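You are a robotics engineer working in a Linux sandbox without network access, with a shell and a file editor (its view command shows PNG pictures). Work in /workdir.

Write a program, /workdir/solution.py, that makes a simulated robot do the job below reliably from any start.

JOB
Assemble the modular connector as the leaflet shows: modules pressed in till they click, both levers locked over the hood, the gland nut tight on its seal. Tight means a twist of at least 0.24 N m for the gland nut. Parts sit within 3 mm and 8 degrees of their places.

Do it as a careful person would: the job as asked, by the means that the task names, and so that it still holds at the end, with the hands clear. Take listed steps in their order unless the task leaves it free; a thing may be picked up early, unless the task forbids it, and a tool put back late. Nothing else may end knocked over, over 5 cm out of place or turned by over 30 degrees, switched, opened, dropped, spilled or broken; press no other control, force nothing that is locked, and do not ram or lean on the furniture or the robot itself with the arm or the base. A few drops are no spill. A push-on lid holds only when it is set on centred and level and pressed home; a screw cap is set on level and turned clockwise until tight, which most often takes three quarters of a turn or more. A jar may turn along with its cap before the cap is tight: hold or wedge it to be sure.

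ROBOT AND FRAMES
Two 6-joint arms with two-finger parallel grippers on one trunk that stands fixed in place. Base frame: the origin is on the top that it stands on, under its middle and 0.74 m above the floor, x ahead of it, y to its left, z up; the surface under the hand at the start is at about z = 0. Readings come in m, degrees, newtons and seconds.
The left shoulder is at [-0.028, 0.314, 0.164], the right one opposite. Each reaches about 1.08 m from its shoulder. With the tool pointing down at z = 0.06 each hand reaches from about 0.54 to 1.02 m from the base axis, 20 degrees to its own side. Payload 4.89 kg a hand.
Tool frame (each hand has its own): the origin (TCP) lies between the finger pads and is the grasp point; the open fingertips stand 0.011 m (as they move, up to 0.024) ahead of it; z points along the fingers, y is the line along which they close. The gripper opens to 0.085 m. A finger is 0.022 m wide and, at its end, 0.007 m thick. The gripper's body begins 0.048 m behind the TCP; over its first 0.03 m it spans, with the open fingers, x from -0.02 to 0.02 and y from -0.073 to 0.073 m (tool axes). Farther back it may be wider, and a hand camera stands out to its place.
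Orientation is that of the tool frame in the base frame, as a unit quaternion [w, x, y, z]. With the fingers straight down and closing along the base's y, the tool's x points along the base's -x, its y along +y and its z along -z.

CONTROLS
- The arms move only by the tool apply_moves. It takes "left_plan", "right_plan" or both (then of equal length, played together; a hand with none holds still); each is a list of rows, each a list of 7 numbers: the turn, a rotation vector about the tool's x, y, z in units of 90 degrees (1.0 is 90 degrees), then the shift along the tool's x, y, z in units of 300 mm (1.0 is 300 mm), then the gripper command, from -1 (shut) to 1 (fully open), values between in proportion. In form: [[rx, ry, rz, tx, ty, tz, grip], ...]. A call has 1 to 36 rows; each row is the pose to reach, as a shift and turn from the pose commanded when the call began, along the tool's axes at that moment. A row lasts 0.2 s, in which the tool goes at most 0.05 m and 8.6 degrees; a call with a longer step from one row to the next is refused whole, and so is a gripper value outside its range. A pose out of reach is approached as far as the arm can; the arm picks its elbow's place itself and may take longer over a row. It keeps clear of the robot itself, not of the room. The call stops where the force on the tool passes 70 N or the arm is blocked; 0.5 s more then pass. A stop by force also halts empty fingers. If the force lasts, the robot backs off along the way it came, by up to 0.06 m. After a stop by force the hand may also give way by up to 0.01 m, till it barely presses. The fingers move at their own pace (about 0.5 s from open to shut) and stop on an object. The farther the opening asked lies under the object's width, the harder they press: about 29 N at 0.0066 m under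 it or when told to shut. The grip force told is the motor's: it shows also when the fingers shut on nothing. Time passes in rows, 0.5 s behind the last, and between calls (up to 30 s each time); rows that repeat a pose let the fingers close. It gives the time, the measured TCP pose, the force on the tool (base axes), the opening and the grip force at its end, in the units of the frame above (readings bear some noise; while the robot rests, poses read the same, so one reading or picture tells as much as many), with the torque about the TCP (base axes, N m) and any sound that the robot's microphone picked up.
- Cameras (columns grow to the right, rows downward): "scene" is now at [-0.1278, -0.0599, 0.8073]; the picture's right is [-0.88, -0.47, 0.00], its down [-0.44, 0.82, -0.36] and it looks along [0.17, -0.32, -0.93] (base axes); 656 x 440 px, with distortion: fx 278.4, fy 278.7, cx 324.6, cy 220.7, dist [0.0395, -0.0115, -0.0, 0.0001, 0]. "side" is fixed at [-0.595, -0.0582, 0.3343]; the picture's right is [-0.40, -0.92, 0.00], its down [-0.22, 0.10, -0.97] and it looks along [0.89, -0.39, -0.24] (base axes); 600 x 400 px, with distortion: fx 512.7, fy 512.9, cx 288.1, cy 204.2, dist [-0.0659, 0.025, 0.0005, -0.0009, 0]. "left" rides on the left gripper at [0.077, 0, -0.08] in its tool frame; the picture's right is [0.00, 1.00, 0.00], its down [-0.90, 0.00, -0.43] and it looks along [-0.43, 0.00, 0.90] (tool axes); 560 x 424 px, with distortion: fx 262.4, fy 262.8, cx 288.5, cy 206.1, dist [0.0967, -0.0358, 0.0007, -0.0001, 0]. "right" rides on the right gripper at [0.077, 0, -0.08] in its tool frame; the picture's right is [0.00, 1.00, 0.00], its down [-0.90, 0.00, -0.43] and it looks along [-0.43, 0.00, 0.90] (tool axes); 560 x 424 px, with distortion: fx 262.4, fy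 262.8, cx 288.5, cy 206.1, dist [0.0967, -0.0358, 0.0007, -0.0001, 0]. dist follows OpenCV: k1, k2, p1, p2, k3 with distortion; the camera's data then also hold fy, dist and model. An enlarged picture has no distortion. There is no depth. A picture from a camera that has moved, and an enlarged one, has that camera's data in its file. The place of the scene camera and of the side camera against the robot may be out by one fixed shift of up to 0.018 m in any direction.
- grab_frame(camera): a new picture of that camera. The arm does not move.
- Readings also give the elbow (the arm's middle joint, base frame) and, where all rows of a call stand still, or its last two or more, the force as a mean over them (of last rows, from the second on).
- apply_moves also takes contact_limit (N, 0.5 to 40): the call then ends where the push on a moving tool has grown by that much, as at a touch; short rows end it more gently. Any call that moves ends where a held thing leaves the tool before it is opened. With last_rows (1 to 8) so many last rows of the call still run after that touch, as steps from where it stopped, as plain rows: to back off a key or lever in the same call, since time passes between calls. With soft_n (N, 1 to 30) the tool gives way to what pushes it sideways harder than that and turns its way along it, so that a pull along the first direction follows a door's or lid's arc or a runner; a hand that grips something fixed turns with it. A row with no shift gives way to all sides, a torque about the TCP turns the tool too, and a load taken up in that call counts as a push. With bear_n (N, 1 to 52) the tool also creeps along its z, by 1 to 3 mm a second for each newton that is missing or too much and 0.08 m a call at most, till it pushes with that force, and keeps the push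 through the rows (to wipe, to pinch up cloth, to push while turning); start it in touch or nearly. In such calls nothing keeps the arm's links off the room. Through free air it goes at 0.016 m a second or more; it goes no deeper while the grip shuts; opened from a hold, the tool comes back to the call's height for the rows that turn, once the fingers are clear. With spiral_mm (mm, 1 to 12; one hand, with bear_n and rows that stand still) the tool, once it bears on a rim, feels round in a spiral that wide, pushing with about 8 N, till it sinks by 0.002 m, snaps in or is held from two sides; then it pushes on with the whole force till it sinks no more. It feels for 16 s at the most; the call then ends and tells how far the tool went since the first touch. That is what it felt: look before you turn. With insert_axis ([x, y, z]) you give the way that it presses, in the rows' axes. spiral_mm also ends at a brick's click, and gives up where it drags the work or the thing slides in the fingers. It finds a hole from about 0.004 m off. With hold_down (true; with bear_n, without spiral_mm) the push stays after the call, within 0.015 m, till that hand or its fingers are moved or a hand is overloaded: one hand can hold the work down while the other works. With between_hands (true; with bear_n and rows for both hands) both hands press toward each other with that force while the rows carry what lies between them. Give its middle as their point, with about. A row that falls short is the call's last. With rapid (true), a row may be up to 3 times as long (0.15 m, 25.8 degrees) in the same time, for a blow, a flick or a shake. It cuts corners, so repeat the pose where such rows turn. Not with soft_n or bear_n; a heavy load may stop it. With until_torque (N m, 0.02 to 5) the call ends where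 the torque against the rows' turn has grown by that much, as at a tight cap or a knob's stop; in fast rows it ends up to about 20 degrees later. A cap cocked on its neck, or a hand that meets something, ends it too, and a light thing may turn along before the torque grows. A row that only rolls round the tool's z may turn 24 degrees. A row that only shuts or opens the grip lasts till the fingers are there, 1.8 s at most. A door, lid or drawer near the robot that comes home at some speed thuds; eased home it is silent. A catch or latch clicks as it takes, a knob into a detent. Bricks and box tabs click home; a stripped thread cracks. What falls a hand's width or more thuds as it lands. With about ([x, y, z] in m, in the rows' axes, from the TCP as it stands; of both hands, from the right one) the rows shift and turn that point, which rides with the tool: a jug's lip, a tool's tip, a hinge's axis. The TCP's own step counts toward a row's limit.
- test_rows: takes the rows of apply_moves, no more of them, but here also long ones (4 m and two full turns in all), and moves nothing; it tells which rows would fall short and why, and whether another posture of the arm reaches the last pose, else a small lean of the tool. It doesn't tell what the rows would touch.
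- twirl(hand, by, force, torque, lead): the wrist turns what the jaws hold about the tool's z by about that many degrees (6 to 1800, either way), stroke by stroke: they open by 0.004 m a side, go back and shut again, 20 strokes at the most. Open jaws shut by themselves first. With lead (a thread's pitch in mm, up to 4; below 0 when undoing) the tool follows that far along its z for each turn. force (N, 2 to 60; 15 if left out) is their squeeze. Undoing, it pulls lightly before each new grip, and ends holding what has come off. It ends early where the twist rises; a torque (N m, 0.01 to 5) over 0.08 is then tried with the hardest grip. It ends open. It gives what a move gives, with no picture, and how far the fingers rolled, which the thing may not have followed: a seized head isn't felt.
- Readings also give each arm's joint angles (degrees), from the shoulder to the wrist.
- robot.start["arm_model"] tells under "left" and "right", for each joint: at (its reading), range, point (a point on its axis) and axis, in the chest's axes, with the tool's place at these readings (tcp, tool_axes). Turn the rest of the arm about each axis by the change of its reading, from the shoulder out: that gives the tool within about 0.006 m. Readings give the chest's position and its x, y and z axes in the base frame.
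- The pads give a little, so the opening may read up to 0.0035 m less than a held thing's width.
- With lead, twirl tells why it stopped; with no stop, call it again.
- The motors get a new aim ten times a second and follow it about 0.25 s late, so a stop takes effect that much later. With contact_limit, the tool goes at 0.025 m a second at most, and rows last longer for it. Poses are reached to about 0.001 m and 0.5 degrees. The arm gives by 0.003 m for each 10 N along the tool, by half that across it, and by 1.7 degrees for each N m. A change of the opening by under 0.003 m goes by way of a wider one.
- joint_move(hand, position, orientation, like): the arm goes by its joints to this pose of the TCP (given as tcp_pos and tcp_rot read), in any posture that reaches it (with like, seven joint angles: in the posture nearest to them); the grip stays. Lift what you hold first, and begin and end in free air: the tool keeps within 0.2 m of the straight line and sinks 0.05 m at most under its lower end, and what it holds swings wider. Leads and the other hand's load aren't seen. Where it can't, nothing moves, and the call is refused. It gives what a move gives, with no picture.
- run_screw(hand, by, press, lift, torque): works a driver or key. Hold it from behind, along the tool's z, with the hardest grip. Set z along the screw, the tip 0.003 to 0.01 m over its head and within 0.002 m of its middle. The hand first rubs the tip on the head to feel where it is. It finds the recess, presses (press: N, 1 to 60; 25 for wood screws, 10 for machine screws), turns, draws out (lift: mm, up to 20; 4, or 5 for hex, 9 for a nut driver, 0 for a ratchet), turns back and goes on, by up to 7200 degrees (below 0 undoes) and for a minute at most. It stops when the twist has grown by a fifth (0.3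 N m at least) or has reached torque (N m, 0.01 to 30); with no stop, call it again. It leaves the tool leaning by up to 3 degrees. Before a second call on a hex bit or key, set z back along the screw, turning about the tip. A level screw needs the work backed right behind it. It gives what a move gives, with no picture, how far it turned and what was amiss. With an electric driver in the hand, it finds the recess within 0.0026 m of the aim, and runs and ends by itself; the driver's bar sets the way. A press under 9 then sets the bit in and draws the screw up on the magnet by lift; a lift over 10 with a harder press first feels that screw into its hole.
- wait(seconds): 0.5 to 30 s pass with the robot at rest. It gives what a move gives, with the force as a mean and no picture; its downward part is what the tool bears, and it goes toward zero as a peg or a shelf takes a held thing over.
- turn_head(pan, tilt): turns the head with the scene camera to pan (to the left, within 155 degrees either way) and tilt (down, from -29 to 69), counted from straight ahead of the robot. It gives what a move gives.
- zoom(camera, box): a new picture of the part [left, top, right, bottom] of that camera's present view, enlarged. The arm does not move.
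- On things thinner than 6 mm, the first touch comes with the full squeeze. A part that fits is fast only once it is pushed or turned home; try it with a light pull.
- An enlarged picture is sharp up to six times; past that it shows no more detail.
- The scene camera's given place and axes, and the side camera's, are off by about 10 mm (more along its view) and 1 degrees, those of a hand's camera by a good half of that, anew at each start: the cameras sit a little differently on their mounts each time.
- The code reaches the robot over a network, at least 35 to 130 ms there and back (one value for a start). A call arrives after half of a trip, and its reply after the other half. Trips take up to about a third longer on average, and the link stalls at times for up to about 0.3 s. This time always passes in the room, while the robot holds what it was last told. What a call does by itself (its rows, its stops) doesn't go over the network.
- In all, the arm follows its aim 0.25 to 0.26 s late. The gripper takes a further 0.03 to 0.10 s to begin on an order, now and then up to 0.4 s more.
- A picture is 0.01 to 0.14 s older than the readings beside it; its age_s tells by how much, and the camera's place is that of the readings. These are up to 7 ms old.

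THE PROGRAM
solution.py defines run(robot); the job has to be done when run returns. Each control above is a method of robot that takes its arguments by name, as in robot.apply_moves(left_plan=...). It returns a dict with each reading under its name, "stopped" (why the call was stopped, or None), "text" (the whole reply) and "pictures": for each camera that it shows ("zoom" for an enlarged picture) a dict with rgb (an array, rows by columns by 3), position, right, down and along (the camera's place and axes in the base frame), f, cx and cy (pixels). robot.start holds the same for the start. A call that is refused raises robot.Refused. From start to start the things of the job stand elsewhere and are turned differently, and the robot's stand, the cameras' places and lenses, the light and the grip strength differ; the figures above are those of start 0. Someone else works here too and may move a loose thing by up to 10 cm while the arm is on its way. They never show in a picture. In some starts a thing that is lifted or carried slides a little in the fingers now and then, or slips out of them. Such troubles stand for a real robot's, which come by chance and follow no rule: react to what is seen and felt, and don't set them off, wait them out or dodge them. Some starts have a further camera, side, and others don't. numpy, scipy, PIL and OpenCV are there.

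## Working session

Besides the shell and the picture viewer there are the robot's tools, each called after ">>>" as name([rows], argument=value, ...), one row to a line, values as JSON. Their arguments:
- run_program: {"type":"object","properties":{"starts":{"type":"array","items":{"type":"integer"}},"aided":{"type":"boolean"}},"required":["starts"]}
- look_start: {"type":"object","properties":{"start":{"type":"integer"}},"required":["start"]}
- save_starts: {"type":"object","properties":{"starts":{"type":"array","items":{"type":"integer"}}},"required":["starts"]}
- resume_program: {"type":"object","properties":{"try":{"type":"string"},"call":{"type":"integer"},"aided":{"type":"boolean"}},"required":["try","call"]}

Start 0 reads:
t: 0.0
left_tcp_pos: [0.4661, -0.0894, 0.3273]
left_tcp_rot: [0.0, 0.0, 1.0, 0.0]
left_contact_force: [0.3, -0.7, 0.4]
left_moment: [-0.04, 0.03, -0.01]
left_grip_width: 0.085
left_finger_force: 0.1
left_joint angles: [39.6, 20.0, 0.0, 69.1, 89.1, 90.0, 39.6]
left_elbow: [0.1715, 0.3248, 0.5644]
right_tcp_pos: [0.301, -0.7742, 0.2445]
right_tcp_rot: [-0.001, 0.0, 1.0, 0.001]
right_contact_force: [-0.6, 0.5, -0.1]
right_moment: [0.01, -0.02, 0.0]
right_grip_width: 0.0853
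right_finger_force: 0.1
right_joint angles: [-74.0, -9.9, 0.0, 114.0, 104.1, 90.1, -73.9]
right_elbow: [0.0491, -0.349, 0.5833]
chest position: [-0.0, -0.0, 0.1638]
chest axes: [[1.0, 0.0004, 0.0], [-0.0004, 1.0, 0.0], [0.0, 0.0, 1.0]]
head pan, tilt: [-61.7, 68.8]
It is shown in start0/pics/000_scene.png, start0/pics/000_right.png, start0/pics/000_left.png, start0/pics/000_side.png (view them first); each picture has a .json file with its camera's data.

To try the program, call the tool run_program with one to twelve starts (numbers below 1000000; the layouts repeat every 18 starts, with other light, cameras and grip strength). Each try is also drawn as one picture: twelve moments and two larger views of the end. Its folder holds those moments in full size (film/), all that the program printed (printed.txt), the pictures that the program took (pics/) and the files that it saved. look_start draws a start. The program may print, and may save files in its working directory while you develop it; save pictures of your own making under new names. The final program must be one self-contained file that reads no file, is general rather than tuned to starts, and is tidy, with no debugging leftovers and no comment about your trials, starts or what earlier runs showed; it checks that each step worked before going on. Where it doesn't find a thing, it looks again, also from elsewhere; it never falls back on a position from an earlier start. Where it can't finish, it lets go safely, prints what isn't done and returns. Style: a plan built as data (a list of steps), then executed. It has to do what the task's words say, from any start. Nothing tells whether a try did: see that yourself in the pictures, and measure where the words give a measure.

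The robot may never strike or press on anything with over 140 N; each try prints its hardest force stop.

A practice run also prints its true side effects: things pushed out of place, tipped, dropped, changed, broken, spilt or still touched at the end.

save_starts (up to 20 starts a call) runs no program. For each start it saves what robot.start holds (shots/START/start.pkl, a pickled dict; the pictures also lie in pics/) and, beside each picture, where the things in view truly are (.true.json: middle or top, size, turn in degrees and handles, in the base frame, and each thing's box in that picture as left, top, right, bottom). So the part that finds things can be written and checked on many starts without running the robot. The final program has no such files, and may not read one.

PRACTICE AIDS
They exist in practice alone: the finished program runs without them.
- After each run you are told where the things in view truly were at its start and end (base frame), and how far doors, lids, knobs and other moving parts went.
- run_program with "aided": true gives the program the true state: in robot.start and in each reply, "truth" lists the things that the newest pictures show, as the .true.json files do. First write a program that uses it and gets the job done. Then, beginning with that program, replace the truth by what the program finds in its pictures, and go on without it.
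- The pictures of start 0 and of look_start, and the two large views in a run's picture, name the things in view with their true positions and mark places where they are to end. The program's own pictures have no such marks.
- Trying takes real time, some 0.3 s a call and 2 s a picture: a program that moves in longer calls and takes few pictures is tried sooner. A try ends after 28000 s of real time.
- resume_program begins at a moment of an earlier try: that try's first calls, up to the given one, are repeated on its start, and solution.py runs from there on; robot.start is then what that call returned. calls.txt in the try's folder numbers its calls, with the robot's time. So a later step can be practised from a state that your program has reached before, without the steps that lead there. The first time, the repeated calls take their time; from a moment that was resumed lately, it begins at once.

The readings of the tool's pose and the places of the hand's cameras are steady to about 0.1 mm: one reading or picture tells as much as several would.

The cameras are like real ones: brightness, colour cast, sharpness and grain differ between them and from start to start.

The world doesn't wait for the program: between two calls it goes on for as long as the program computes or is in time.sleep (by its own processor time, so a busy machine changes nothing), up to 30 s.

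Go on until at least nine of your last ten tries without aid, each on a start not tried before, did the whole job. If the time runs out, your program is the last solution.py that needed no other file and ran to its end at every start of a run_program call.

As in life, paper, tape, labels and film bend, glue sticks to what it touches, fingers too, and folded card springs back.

```bash
cd /workdir && ls -laR . | head -50 && cat start0/pics/*.json
```

```text
.:
total 16
drwxr-xr-x  4 agent agent 4096 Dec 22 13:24 .
drwxr-xr-x 22 root  root  4096 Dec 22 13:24 ..
drwxr-xr-x  2 agent agent 4096 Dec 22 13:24 pics
drwxr-xr-x  3 agent agent 4096 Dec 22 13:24 start0

./pics:
total 8
drwxr-xr-x 2 agent agent 4096 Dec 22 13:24 .
drwxr-xr-x 4 agent agent 4096 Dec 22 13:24 ..

./start0:
total 12
drwxr-xr-x 3 agent agent 4096 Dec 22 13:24 .
drwxr-xr-x 4 agent agent 4096 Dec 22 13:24 ..
drwxr-xr-x 2 agent agent 4096 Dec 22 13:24 pics

./start0/pics:
total 1196
drwxr-xr-x 2 agent agent   4096 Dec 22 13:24 .
drwxr-xr-x 3 agent agent   4096 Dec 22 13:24 ..
-rw-r--r-- 1 agent agent    272 Jan  1  1970 000_left.json
-rw-r--r-- 1 agent agent 299439 Jan  1  1970 000_left.png
-rw-r--r-- 1 agent agent    275 Jan  1  1970 000_right.json
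-rw-r--r-- 1 agent agent 240072 Jan  1  1970 000_right.png
-rw-r--r-- 1 agent agent    274 Jan  1  1970 000_scene.json
-rw-r--r-- 1 agent agent 340996 Jan  1  1970 000_scene.png
-rw-r--r-- 1 agent agent    277 Jan  1  1970 000_side.json
-rw-r--r-- 1 agent agent 310233 Jan  1  1970 000_side.png
{"position": [0.3887, -0.0897, 0.4066], "right": [-0.0008, 1.0, -0.0005], "down": [0.9029, 0.001, 0.43], "along": [0.43, -0.0001, -0.9029], "f": 262.4, "cx": 288.5, "cy": 206.1, "fy": 262.8, "dist": [0.0967, -0.0358, 0.0007, -0.0001, 0], "model": "radial", "age_s": 0.017}{"position": [0.2247, -0.774, 0.3257], "right": [-0.0001, 1.0, 0.0006], "down": [0.9037, -0.0002, 0.4282], "along": [0.4282, 0.0007, -0.9037], "f": 262.4, "cx": 288.5, "cy": 206.1, "fy": 262.8, "dist": [0.0967, -0.0358, 0.0007, -0.0001, 0], "model": "radial", "age_s": 0.027}{"position": [-0.1278, -0.0599, 0.8073], "right": [-0.8804, -0.4743, 0.0], "down": [-0.442, 0.8206, -0.3623], "along": [0.1718, -0.319, -0.932], "f": 278.4, "cx": 324.6, "cy": 220.7, "fy": 278.7, "dist": [0.0395, -0.0115, -0.0, 0.0001, 0], "model": "radial", "age_s": 0.017}{"position": [-0.595, -0.0582, 0.3343], "right": [-0.4002, -0.9164, 0.0], "down": [-0.224, 0.0978, -0.9697], "along": [0.8886, -0.3881, -0.2444], "f": 512.7, "cx": 288.1, "cy": 204.2, "fy": 512.9, "dist": [-0.0659, 0.025, 0.0005, -0.0009, 0], "model": "radial", "age_s": 0.101}
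```

View /workdir/start0/pics/000_scene.png

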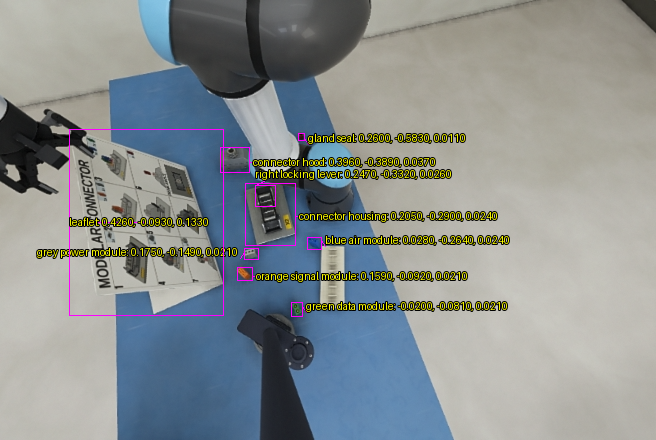

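View /workdir/start0/pics/000_right.png

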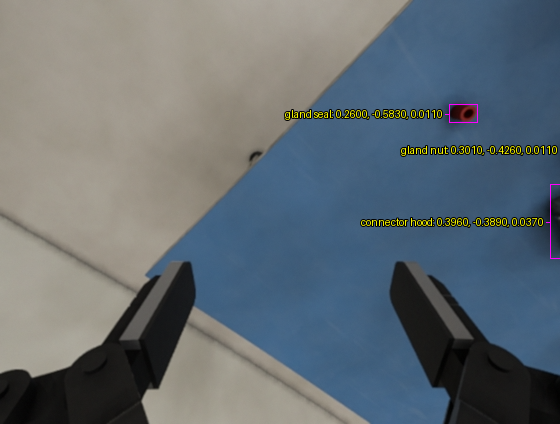

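View /workdir/start0/pics/000_left.png

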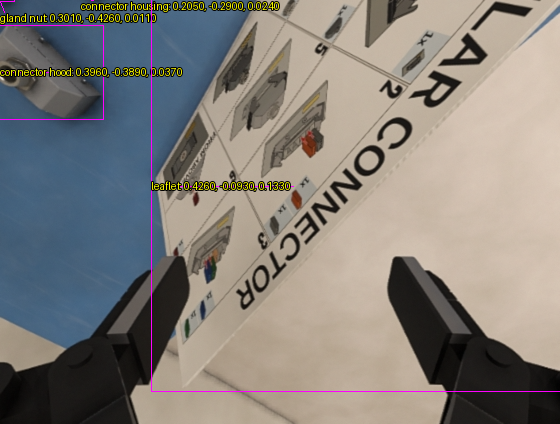

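View /workdir/start0/pics/000_side.png

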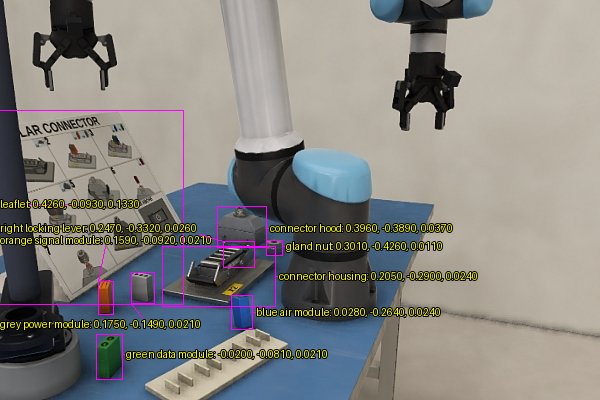

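>>> save_starts(starts=[0,1,2,3,4,5,6,7,8,9,10,11,12,13,14,15,16,17])

```text
shots/0: start.pkl, pics/000_scene.true.json, pics/000_right.true.json, pics/000_left.true.json, pics/000_side.true.json
shots/1: start.pkl, pics/000_scene.true.json, pics/000_right.true.json, pics/000_left.true.json, pics/000_side.true.json
shots/2: start.pkl, pics/000_scene.true.json, pics/000_right.true.json, pics/000_left.true.json, pics/000_side.true.json
shots/3: start.pkl, pics/000_scene.true.json, pics/000_right.true.json, pics/000_left.true.json, pics/000_side.true.json
shots/4: start.pkl, pics/000_scene.true.json, pics/000_right.true.json, pics/000_left.true.json, pics/000_side.true.json
shots/5: start.pkl, pics/000_scene.true.json, pics/000_right.true.json, pics/000_left.true.json, pics/000_side.true.json
shots/6: start.pkl, pics/000_scene.true.json, pics/000_right.true.json, pics/000_left.true.json, pics/000_side.true.json
shots/7: start.pkl, pics/000_scene.true.json, pics/000_right.true.json, pics/000_left.true.json, pics/000_side.true.json
shots/8: start.pkl, pics/000_scene.true.json, pics/000_right.true.json, pics/000_left.true.json, pics/000_side.true.json
shots/9: start.pkl, pics/000_scene.true.json, pics/000_right.true.json, pics/000_left.true.json, pics/000_side.true.json
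shots/10: start.pkl, pics/000_scene.true.json, pics/000_right.true.json, pics/000_left.true.json, pics/000_side.true.json
shots/11: start.pkl, pics/000_scene.true.json, pics/000_right.true.json, pics/000_left.true.json, pics/000_side.true.json
shots/12: start.pkl, pics/000_scene.true.json, pics/000_right.true.json, pics/000_left.true.json, pics/000_side.true.json
start 13: the simulator could not run this start; take another
shots/14: start.pkl, pics/000_scene.true.json, pics/000_right.true.json, pics/000_left.true.json, pics/000_side.true.json
shots/15: start.pkl, pics/000_scene.true.json, pics/000_right.true.json, pics/000_left.true.json, pics/000_side.true.json
shots/16: start.pkl, pics/000_scene.true.json, pics/000_right.true.json, pics/000_left.true.json, pics/000_side.true.json
shots/17: start.pkl, pics/000_scene.true.json, pics/000_right.true.json, pics/000_left.true.json, pics/000_side.true.json
```

```bash
cd /workdir && ls -R shots/0 && for f in shots/0/pics/*.true.json; do echo $f; cat $f; echo; done; python3 -c "
import pickle
s=pickle.load(open('shots/0/start.pkl','rb'))
for k,v in s.items():
    if k=='pictures':
        for c,p in v.items(): print(c,{a:(b if a!='rgb' else b.shape) for a,b in p.items()})
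    else: print(k,repr(v))
"; nproc; free -g; python3 --version; pip list 2>/dev/null
```

```text
shots/0:
pics
start.pkl

shots/0/pics:
000_left.json
000_left.png
000_left.true.json
000_right.json
000_right.png
000_right.true.json
000_scene.json
000_scene.png
000_scene.true.json
000_side.json
000_side.png
000_side.true.json
shots/0/pics/000_left.true.json
{"time_s": 0.0, "things": [{"name": "connector housing", "centre": [0.205, -0.29, 0.024], "size": [0.19, 0.12, 0.047], "yaw": -45.0, "tilt": 0, "foot_top_z": [0.0, 0.047], "box": [81, -15, 105, -2]}, {"name": "connector hood", "centre": [0.396, -0.389, 0.037], "size": [0.094, 0.055, 0.074], "yaw": -142.0, "tilt": 0, "foot_top_z": [0.0, 0.074], "box": [-7, 25, 103, 119]}, {"name": "gland seal", "centre": [0.26, -0.583, 0.011], "size": [0.016, 0.016, 0.021], "yaw": -137.0, "tilt": 0, "foot_top_z": [0.0, 0.021]}, {"name": "grey power module", "centre": [0.175, -0.149, 0.021], "size": [0.015, 0.03, 0.042], "yaw": -45.0, "tilt": 0, "foot_top_z": [0.0, 0.042]}, {"name": "orange signal module", "centre": [0.159, -0.092, 0.021], "size": [0.015, 0.03, 0.042], "yaw": 76.0, "tilt": 0, "foot_top_z": [0.0, 0.042]}, {"name": "green data module", "centre": [-0.02, -0.081, 0.021], "size": [0.015, 0.03, 0.042], "yaw": -124.0, "tilt": 0, "foot_top_z": [0.0, 0.042]}, {"name": "blue air module", "centre": [0.028, -0.264, 0.024], "size": [0.015, 0.03, 0.042], "yaw": -86.0, "tilt": 17, "foot_top_z": [0.0, 0.049]}, {"name": "gland nut", "centre": [0.301, -0.426, 0.011], "size": [0.03, 0.035, 0.022], "yaw": -110.0, "tilt": 0, "foot_top_z": [0.0, 0.023], "box": [-6, -15, 14, 1]}, {"name": "leaflet", "centre": [0.426, -0.093, 0.133], "size": [0.42, 0.193, 0.265], "yaw": -37.0, "tilt": 0, "foot_top_z": [0.0, 0.265], "box": [151, -14, 579, 391]},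 {"name": "right locking lever", "centre": [0.247, -0.332, 0.026], "handles": [[0.256, -0.34, 0.025]], "moves": "turns", "axis": [0.71, 0.71, 0.0], "pivot": [0.225, -0.31, 0.024], "now": 50.0, "shut_open": [0.0, 50.0]}]}
shots/0/pics/000_right.true.json
{"time_s": 0.0, "things": [{"name": "connector housing", "centre": [0.205, -0.29, 0.024], "size": [0.19, 0.12, 0.047], "yaw": -45.0, "tilt": 0, "foot_top_z": [0.0, 0.047]}, {"name": "connector hood", "centre": [0.396, -0.389, 0.037], "size": [0.094, 0.055, 0.074], "yaw": -142.0, "tilt": 0, "foot_top_z": [0.0, 0.074], "box": [550, 184, 584, 258]}, {"name": "gland seal", "centre": [0.26, -0.583, 0.011], "size": [0.016, 0.016, 0.021], "yaw": -137.0, "tilt": 0, "foot_top_z": [0.0, 0.021], "box": [449, 104, 477, 122]}, {"name": "grey power module", "centre": [0.175, -0.149, 0.021], "size": [0.015, 0.03, 0.042], "yaw": -45.0, "tilt": 0, "foot_top_z": [0.0, 0.042]}, {"name": "orange signal module", "centre": [0.159, -0.092, 0.021], "size": [0.015, 0.03, 0.042], "yaw": 76.0, "tilt": 0, "foot_top_z": [0.0, 0.042]}, {"name": "green data module", "centre": [-0.02, -0.081, 0.021], "size": [0.015, 0.03, 0.042], "yaw": -124.0, "tilt": 0, "foot_top_z": [0.0, 0.042]}, {"name": "blue air module", "centre": [0.028, -0.264, 0.024], "size": [0.015, 0.03, 0.042], "yaw": -86.0, "tilt": 17, "foot_top_z": [0.0, 0.049]}, {"name": "gland nut", "centre": [0.301, -0.426, 0.011], "size": [0.03, 0.035, 0.022], "yaw": -110.0, "tilt": 0, "foot_top_z": [0.0, 0.023], "box": [567, 134, 584, 164]}, {"name": "leaflet", "centre": [0.426, -0.093, 0.133], "size": [0.42, 0.193, 0.265], "yaw": -37.0, "tilt": 0, "foot_top_z": [0.0, 0.265]}, {"name": "right locking lever", "centre": [0.247, -0.332, 0.026], "handles": [[0.256, -0.34, 0.025]], "moves": "turns", "axis":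 [0.71, 0.71, 0.0], "pivot": [0.225, -0.31, 0.024], "now": 50.0, "shut_open": [0.0, 50.0]}]}
shots/0/pics/000_scene.true.json
{"time_s": 0.0, "things": [{"name": "connector housing", "centre": [0.205, -0.29, 0.024], "size": [0.19, 0.12, 0.047], "yaw": -45.0, "tilt": 0, "foot_top_z": [0.0, 0.047], "box": [245, 183, 295, 245]}, {"name": "connector hood", "centre": [0.396, -0.389, 0.037], "size": [0.094, 0.055, 0.074], "yaw": -142.0, "tilt": 0, "foot_top_z": [0.0, 0.074], "box": [220, 147, 249, 172]}, {"name": "gland seal", "centre": [0.26, -0.583, 0.011], "size": [0.016, 0.016, 0.021], "yaw": -137.0, "tilt": 0, "foot_top_z": [0.0, 0.021], "box": [298, 133, 304, 140]}, {"name": "grey power module", "centre": [0.175, -0.149, 0.021], "size": [0.015, 0.03, 0.042], "yaw": -45.0, "tilt": 0, "foot_top_z": [0.0, 0.042], "box": [244, 248, 258, 259]}, {"name": "orange signal module", "centre": [0.159, -0.092, 0.021], "size": [0.015, 0.03, 0.042], "yaw": 76.0, "tilt": 0, "foot_top_z": [0.0, 0.042], "box": [237, 267, 252, 280]}, {"name": "green data module", "centre": [-0.02, -0.081, 0.021], "size": [0.015, 0.03, 0.042], "yaw": -124.0, "tilt": 0, "foot_top_z": [0.0, 0.042], "box": [291, 302, 302, 316]}, {"name": "blue air module", "centre": [0.028, -0.264, 0.024], "size": [0.015, 0.03, 0.042], "yaw": -86.0, "tilt": 17, "foot_top_z": [0.0, 0.049], "box": [307, 237, 321, 249]}, {"name": "gland nut", "centre": [0.301, -0.426, 0.011], "size": [0.03, 0.035, 0.022], "yaw": -110.0, "tilt": 0, "foot_top_z": [0.0, 0.023]}, {"name": "leaflet", "centre": [0.426, -0.093, 0.133], "size": [0.42, 0.193, 0.265], "yaw": -37.0, "tilt": 0, "foot_top_z": [0.0, 0.265], "box": [69, 129, 223, 315]}, {"name": "right locking lever", "centre": [0.247, -0.332, 0.026], "handles": [[0.256, -0.34, 0.025]], "moves":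 "turns", "axis": [0.71, 0.71, 0.0], "pivot": [0.225, -0.31, 0.024], "now": 50.0, "shut_open": [0.0, 50.0], "box": [255, 185, 275, 206]}]}
shots/0/pics/000_side.true.json
{"time_s": 0.0, "things": [{"name": "connector housing", "centre": [0.205, -0.29, 0.024], "size": [0.19, 0.12, 0.047], "yaw": -45.0, "tilt": 0, "foot_top_z": [0.0, 0.047], "box": [162, 246, 275, 306]}, {"name": "connector hood", "centre": [0.396, -0.389, 0.037], "size": [0.094, 0.055, 0.074], "yaw": -142.0, "tilt": 0, "foot_top_z": [0.0, 0.074], "box": [217, 206, 266, 247]}, {"name": "gland seal", "centre": [0.26, -0.583, 0.011], "size": [0.016, 0.016, 0.021], "yaw": -137.0, "tilt": 0, "foot_top_z": [0.0, 0.021]}, {"name": "grey power module", "centre": [0.175, -0.149, 0.021], "size": [0.015, 0.03, 0.042], "yaw": -45.0, "tilt": 0, "foot_top_z": [0.0, 0.042], "box": [131, 272, 154, 303]}, {"name": "orange signal module", "centre": [0.159, -0.092, 0.021], "size": [0.015, 0.03, 0.042], "yaw": 76.0, "tilt": 0, "foot_top_z": [0.0, 0.042], "box": [98, 281, 113, 314]}, {"name": "green data module", "centre": [-0.02, -0.081, 0.021], "size": [0.015, 0.03, 0.042], "yaw": -124.0, "tilt": 0, "foot_top_z": [0.0, 0.042], "box": [96, 334, 122, 379]}, {"name": "blue air module", "centre": [0.028, -0.264, 0.024], "size": [0.015, 0.03, 0.042], "yaw": -86.0, "tilt": 17, "foot_top_z": [0.0, 0.049], "box": [231, 295, 252, 329]}, {"name": "gland nut", "centre": [0.301, -0.426, 0.011], "size": [0.03, 0.035, 0.022], "yaw": -110.0, "tilt": 0, "foot_top_z": [0.0, 0.023], "box": [266, 240, 282, 255]}, {"name": "leaflet", "centre": [0.426, -0.093, 0.133], "size": [0.42, 0.193, 0.265], "yaw": -37.0, "tilt": 0, "foot_top_z": [0.0, 0.265], "box": [-30, 110, 183, 304]}, {"name": "right locking lever", "centre": [0.247, -0.332, 0.026],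 "handles": [[0.256, -0.34, 0.025]], "moves": "turns", "axis": [0.71, 0.71, 0.0], "pivot": [0.225, -0.31, 0.024], "now": 50.0, "shut_open": [0.0, 50.0], "box": [223, 241, 254, 267]}]}
stopped None
text 't: 0.0\nleft_tcp_pos: [0.4661, -0.0894, 0.3273]\nleft_tcp_rot: [0.0, 0.0, 1.0, 0.0]\nleft_contact_force: [0.3, -0.7, 0.4]\nleft_moment: [-0.04, 0.03, -0.01]\nleft_grip_width: 0.085\nleft_finger_force: 0.1\nleft_joint angles: [39.6, 20.0, 0.0, 69.1, 89.1, 90.0, 39.6]\nleft_elbow: [0.1715, 0.3248, 0.5644]\nright_tcp_pos: [0.301, -0.7742, 0.2445]\nright_tcp_rot: [-0.001, 0.0, 1.0, 0.001]\nright_contact_force: [-0.6, 0.5, -0.1]\nright_moment: [0.01, -0.02, 0.0]\nright_grip_width: 0.0853\nright_finger_force: 0.1\nright_joint angles: [-74.0, -9.9, 0.0, 114.0, 104.1, 90.1, -73.9]\nright_elbow: [0.0491, -0.349, 0.5833]\nchest position: [-0.0, -0.0, 0.1638]\nchest axes: [[1.0, 0.0004, 0.0], [-0.0004, 1.0, 0.0], [0.0, 0.0, 1.0]]\nhead pan, tilt: [-61.7, 68.8]'
t 0.0
left_tcp_pos [0.4661, -0.0894, 0.3273]
left_tcp_rot [0.0, 0.0, 1.0, 0.0]
left_contact_force [0.3, -0.7, 0.4]
left_moment [-0.04, 0.03, -0.01]
left_grip_width 0.085
left_finger_force 0.1
left_joint angles [39.6, 20.0, 0.0, 69.1, 89.1, 90.0, 39.6]
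left_elbow [0.1715, 0.3248, 0.5644]
right_tcp_pos [0.301, -0.7742, 0.2445]
right_tcp_rot [-0.001, 0.0, 1.0, 0.001]
right_contact_force [-0.6, 0.5, -0.1]
right_moment [0.01, -0.02, 0.0]
right_grip_width 0.0853
right_finger_force 0.1
right_joint angles [-74.0, -9.9, 0.0, 114.0, 104.1, 90.1, -73.9]
right_elbow [0.0491, -0.349, 0.5833]
chest position [-0.0, -0.0, 0.1638]
chest axes [[1.0, 0.0004, 0.0], [-0.0004, 1.0, 0.0], [0.0, 0.0, 1.0]]
head pan, tilt [-61.7, 68.8]
scene {'position': array([-0.1278, -0.0599,  0.8073]), 'right': array([-0.8804, -0.4743,  0.    ]), 'down': array([-0.442 ,  0.8206, -0.3623]), 'along': array([ 0.1718, -0.319 , -0.932 ]), 'f': 278.4, 'cx': 324.6, 'cy': 220.7, 'fy': 278.7, 'dist': array([ 0.0395, -0.0115, -0.    ,  0.0001,  0.    ]), 'model': 'radial', 'age_s': 0.017, 'rgb': (440, 656, 3)}
right {'position': array([ 0.2247, -0.774 ,  0.3257]), 'right': array([-1.e-04,  1.e+00,  6.e-04]), 'down': array([ 9.037e-01, -2.000e-04,  4.282e-01]), 'along': array([ 4.282e-01,  7.000e-04, -9.037e-01]), 'f': 262.4, 'cx': 288.5, 'cy': 206.1, 'fy': 262.8, 'dist': array([ 0.0967, -0.0358,  0.0007, -0.0001,  0.    ]), 'model': 'radial', 'age_s': 0.027, 'rgb': (424, 560, 3)}
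left {'position': array([ 0.3887, -0.0897,  0.4066]), 'right': array([-8.e-04,  1.e+00, -5.e-04]), 'down': array([0.9029, 0.001 , 0.43  ]), 'along': array([ 4.300e-01, -1.000e-04, -9.029e-01]), 'f': 262.4, 'cx': 288.5, 'cy': 206.1, 'fy': 262.8, 'dist': array([ 0.0967, -0.0358,  0.0007, -0.0001,  0.    ]), 'model': 'radial', 'age_s': 0.017, 'rgb': (424, 560, 3)}
side {'position': array([-0.595 , -0.0582,  0.3343]), 'right': array([-0.4002, -0.9164,  0.    ]), 'down': array([-0.224 ,  0.0978, -0.9697]), 'along': array([ 0.8886, -0.3881, -0.2444]), 'f': 512.7, 'cx': 288.1, 'cy': 204.2, 'fy': 512.9, 'dist': array([-0.0659,  0.025 ,  0.0005, -0.0009,  0.    ]), 'model': 'radial', 'age_s': 0.101, 'rgb': (400, 600, 3)}
arm_model {'left': {'at': [39.59, 20.03, 0.0, 69.06, 89.1, 90.0, 39.61], 'range': [[-170.0, 170.0], [-95.0, 112.0], [0.0, 0.0], [2.0, 164.0], [-66.0, 273.0], [-170.0, 170.0], [-175.0, 175.0]], 'point': [[0.06, 0.42, 0.0], [-0.0279, 0.3137, 0.0], [-0.0279, 0.3137, 0.0], [0.1677, 0.3218, 0.3993], [0.4698, 0.072, 0.4055], [0.3888, -0.0258, 0.4055], [0.4659, -0.0896, 0.3055]], 'axis': [[0.0, 0.0, -1.0], [0.6373, 0.7706, 0.0], [0.0, 0.0, 0.0], [0.6373, 0.7706, 0.0], [-0.6373, -0.7706, 0.0], [0.7706, -0.6373, 0.0001], [0.0, 0.0001, 1.0]], 'slides': [False, False, False, False, False, False, False], 'tcp': [0.4659, -0.0896, 0.1635], 'tool_axes': [[-1.0, -0.0003, 0.0], [-0.0003, 1.0, -0.0001], [0.0, -0.0001, -1.0]]}, 'right': {'at': [-73.97, -9.86, 0.0, 114.03, 104.08, 90.08, -73.94], 'range': [[-170.0, 170.0], [-95.0, 112.0], [0.0, 0.0], [2.0, 164.0], [-66.0, 273.0], [-170.0, 170.0], [-175.0, 175.0]], 'point': [[0.06, -0.42, 0.0], [0.1926, -0.3819, 0.0], [0.1926, -0.3819, 0.0], [0.0466, -0.3481, 0.4188], [0.1516, -0.7134, 0.3228], [0.2736, -0.6784, 0.3228], [0.3011, -0.7744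, 0.2227]], 'axis': [[0.0, 0.0, 1.0], [0.9611, 0.2761, 0.0], [0.0, 0.0, 0.0], [0.9611, 0.2761, 0.0], [-0.9611, -0.2761, 0.0], [-0.2761, 0.9611, 0.0015], [-0.0018, 0.001, -1.0]], 'slides': [False, False, False, False, False, False, False], 'tcp': [0.3008, -0.7742, 0.0806], 'tool_axes': [[-1.0, 0.0005, 0.0018], [0.0005, 1.0, 0.001], [-0.0018, 0.001, -1.0]]}}
2
               total        used        free      shared  buff/cache   available
Mem:               3           0           3           0           0           3
Swap:              0           0           0
Python 3.13.15
```

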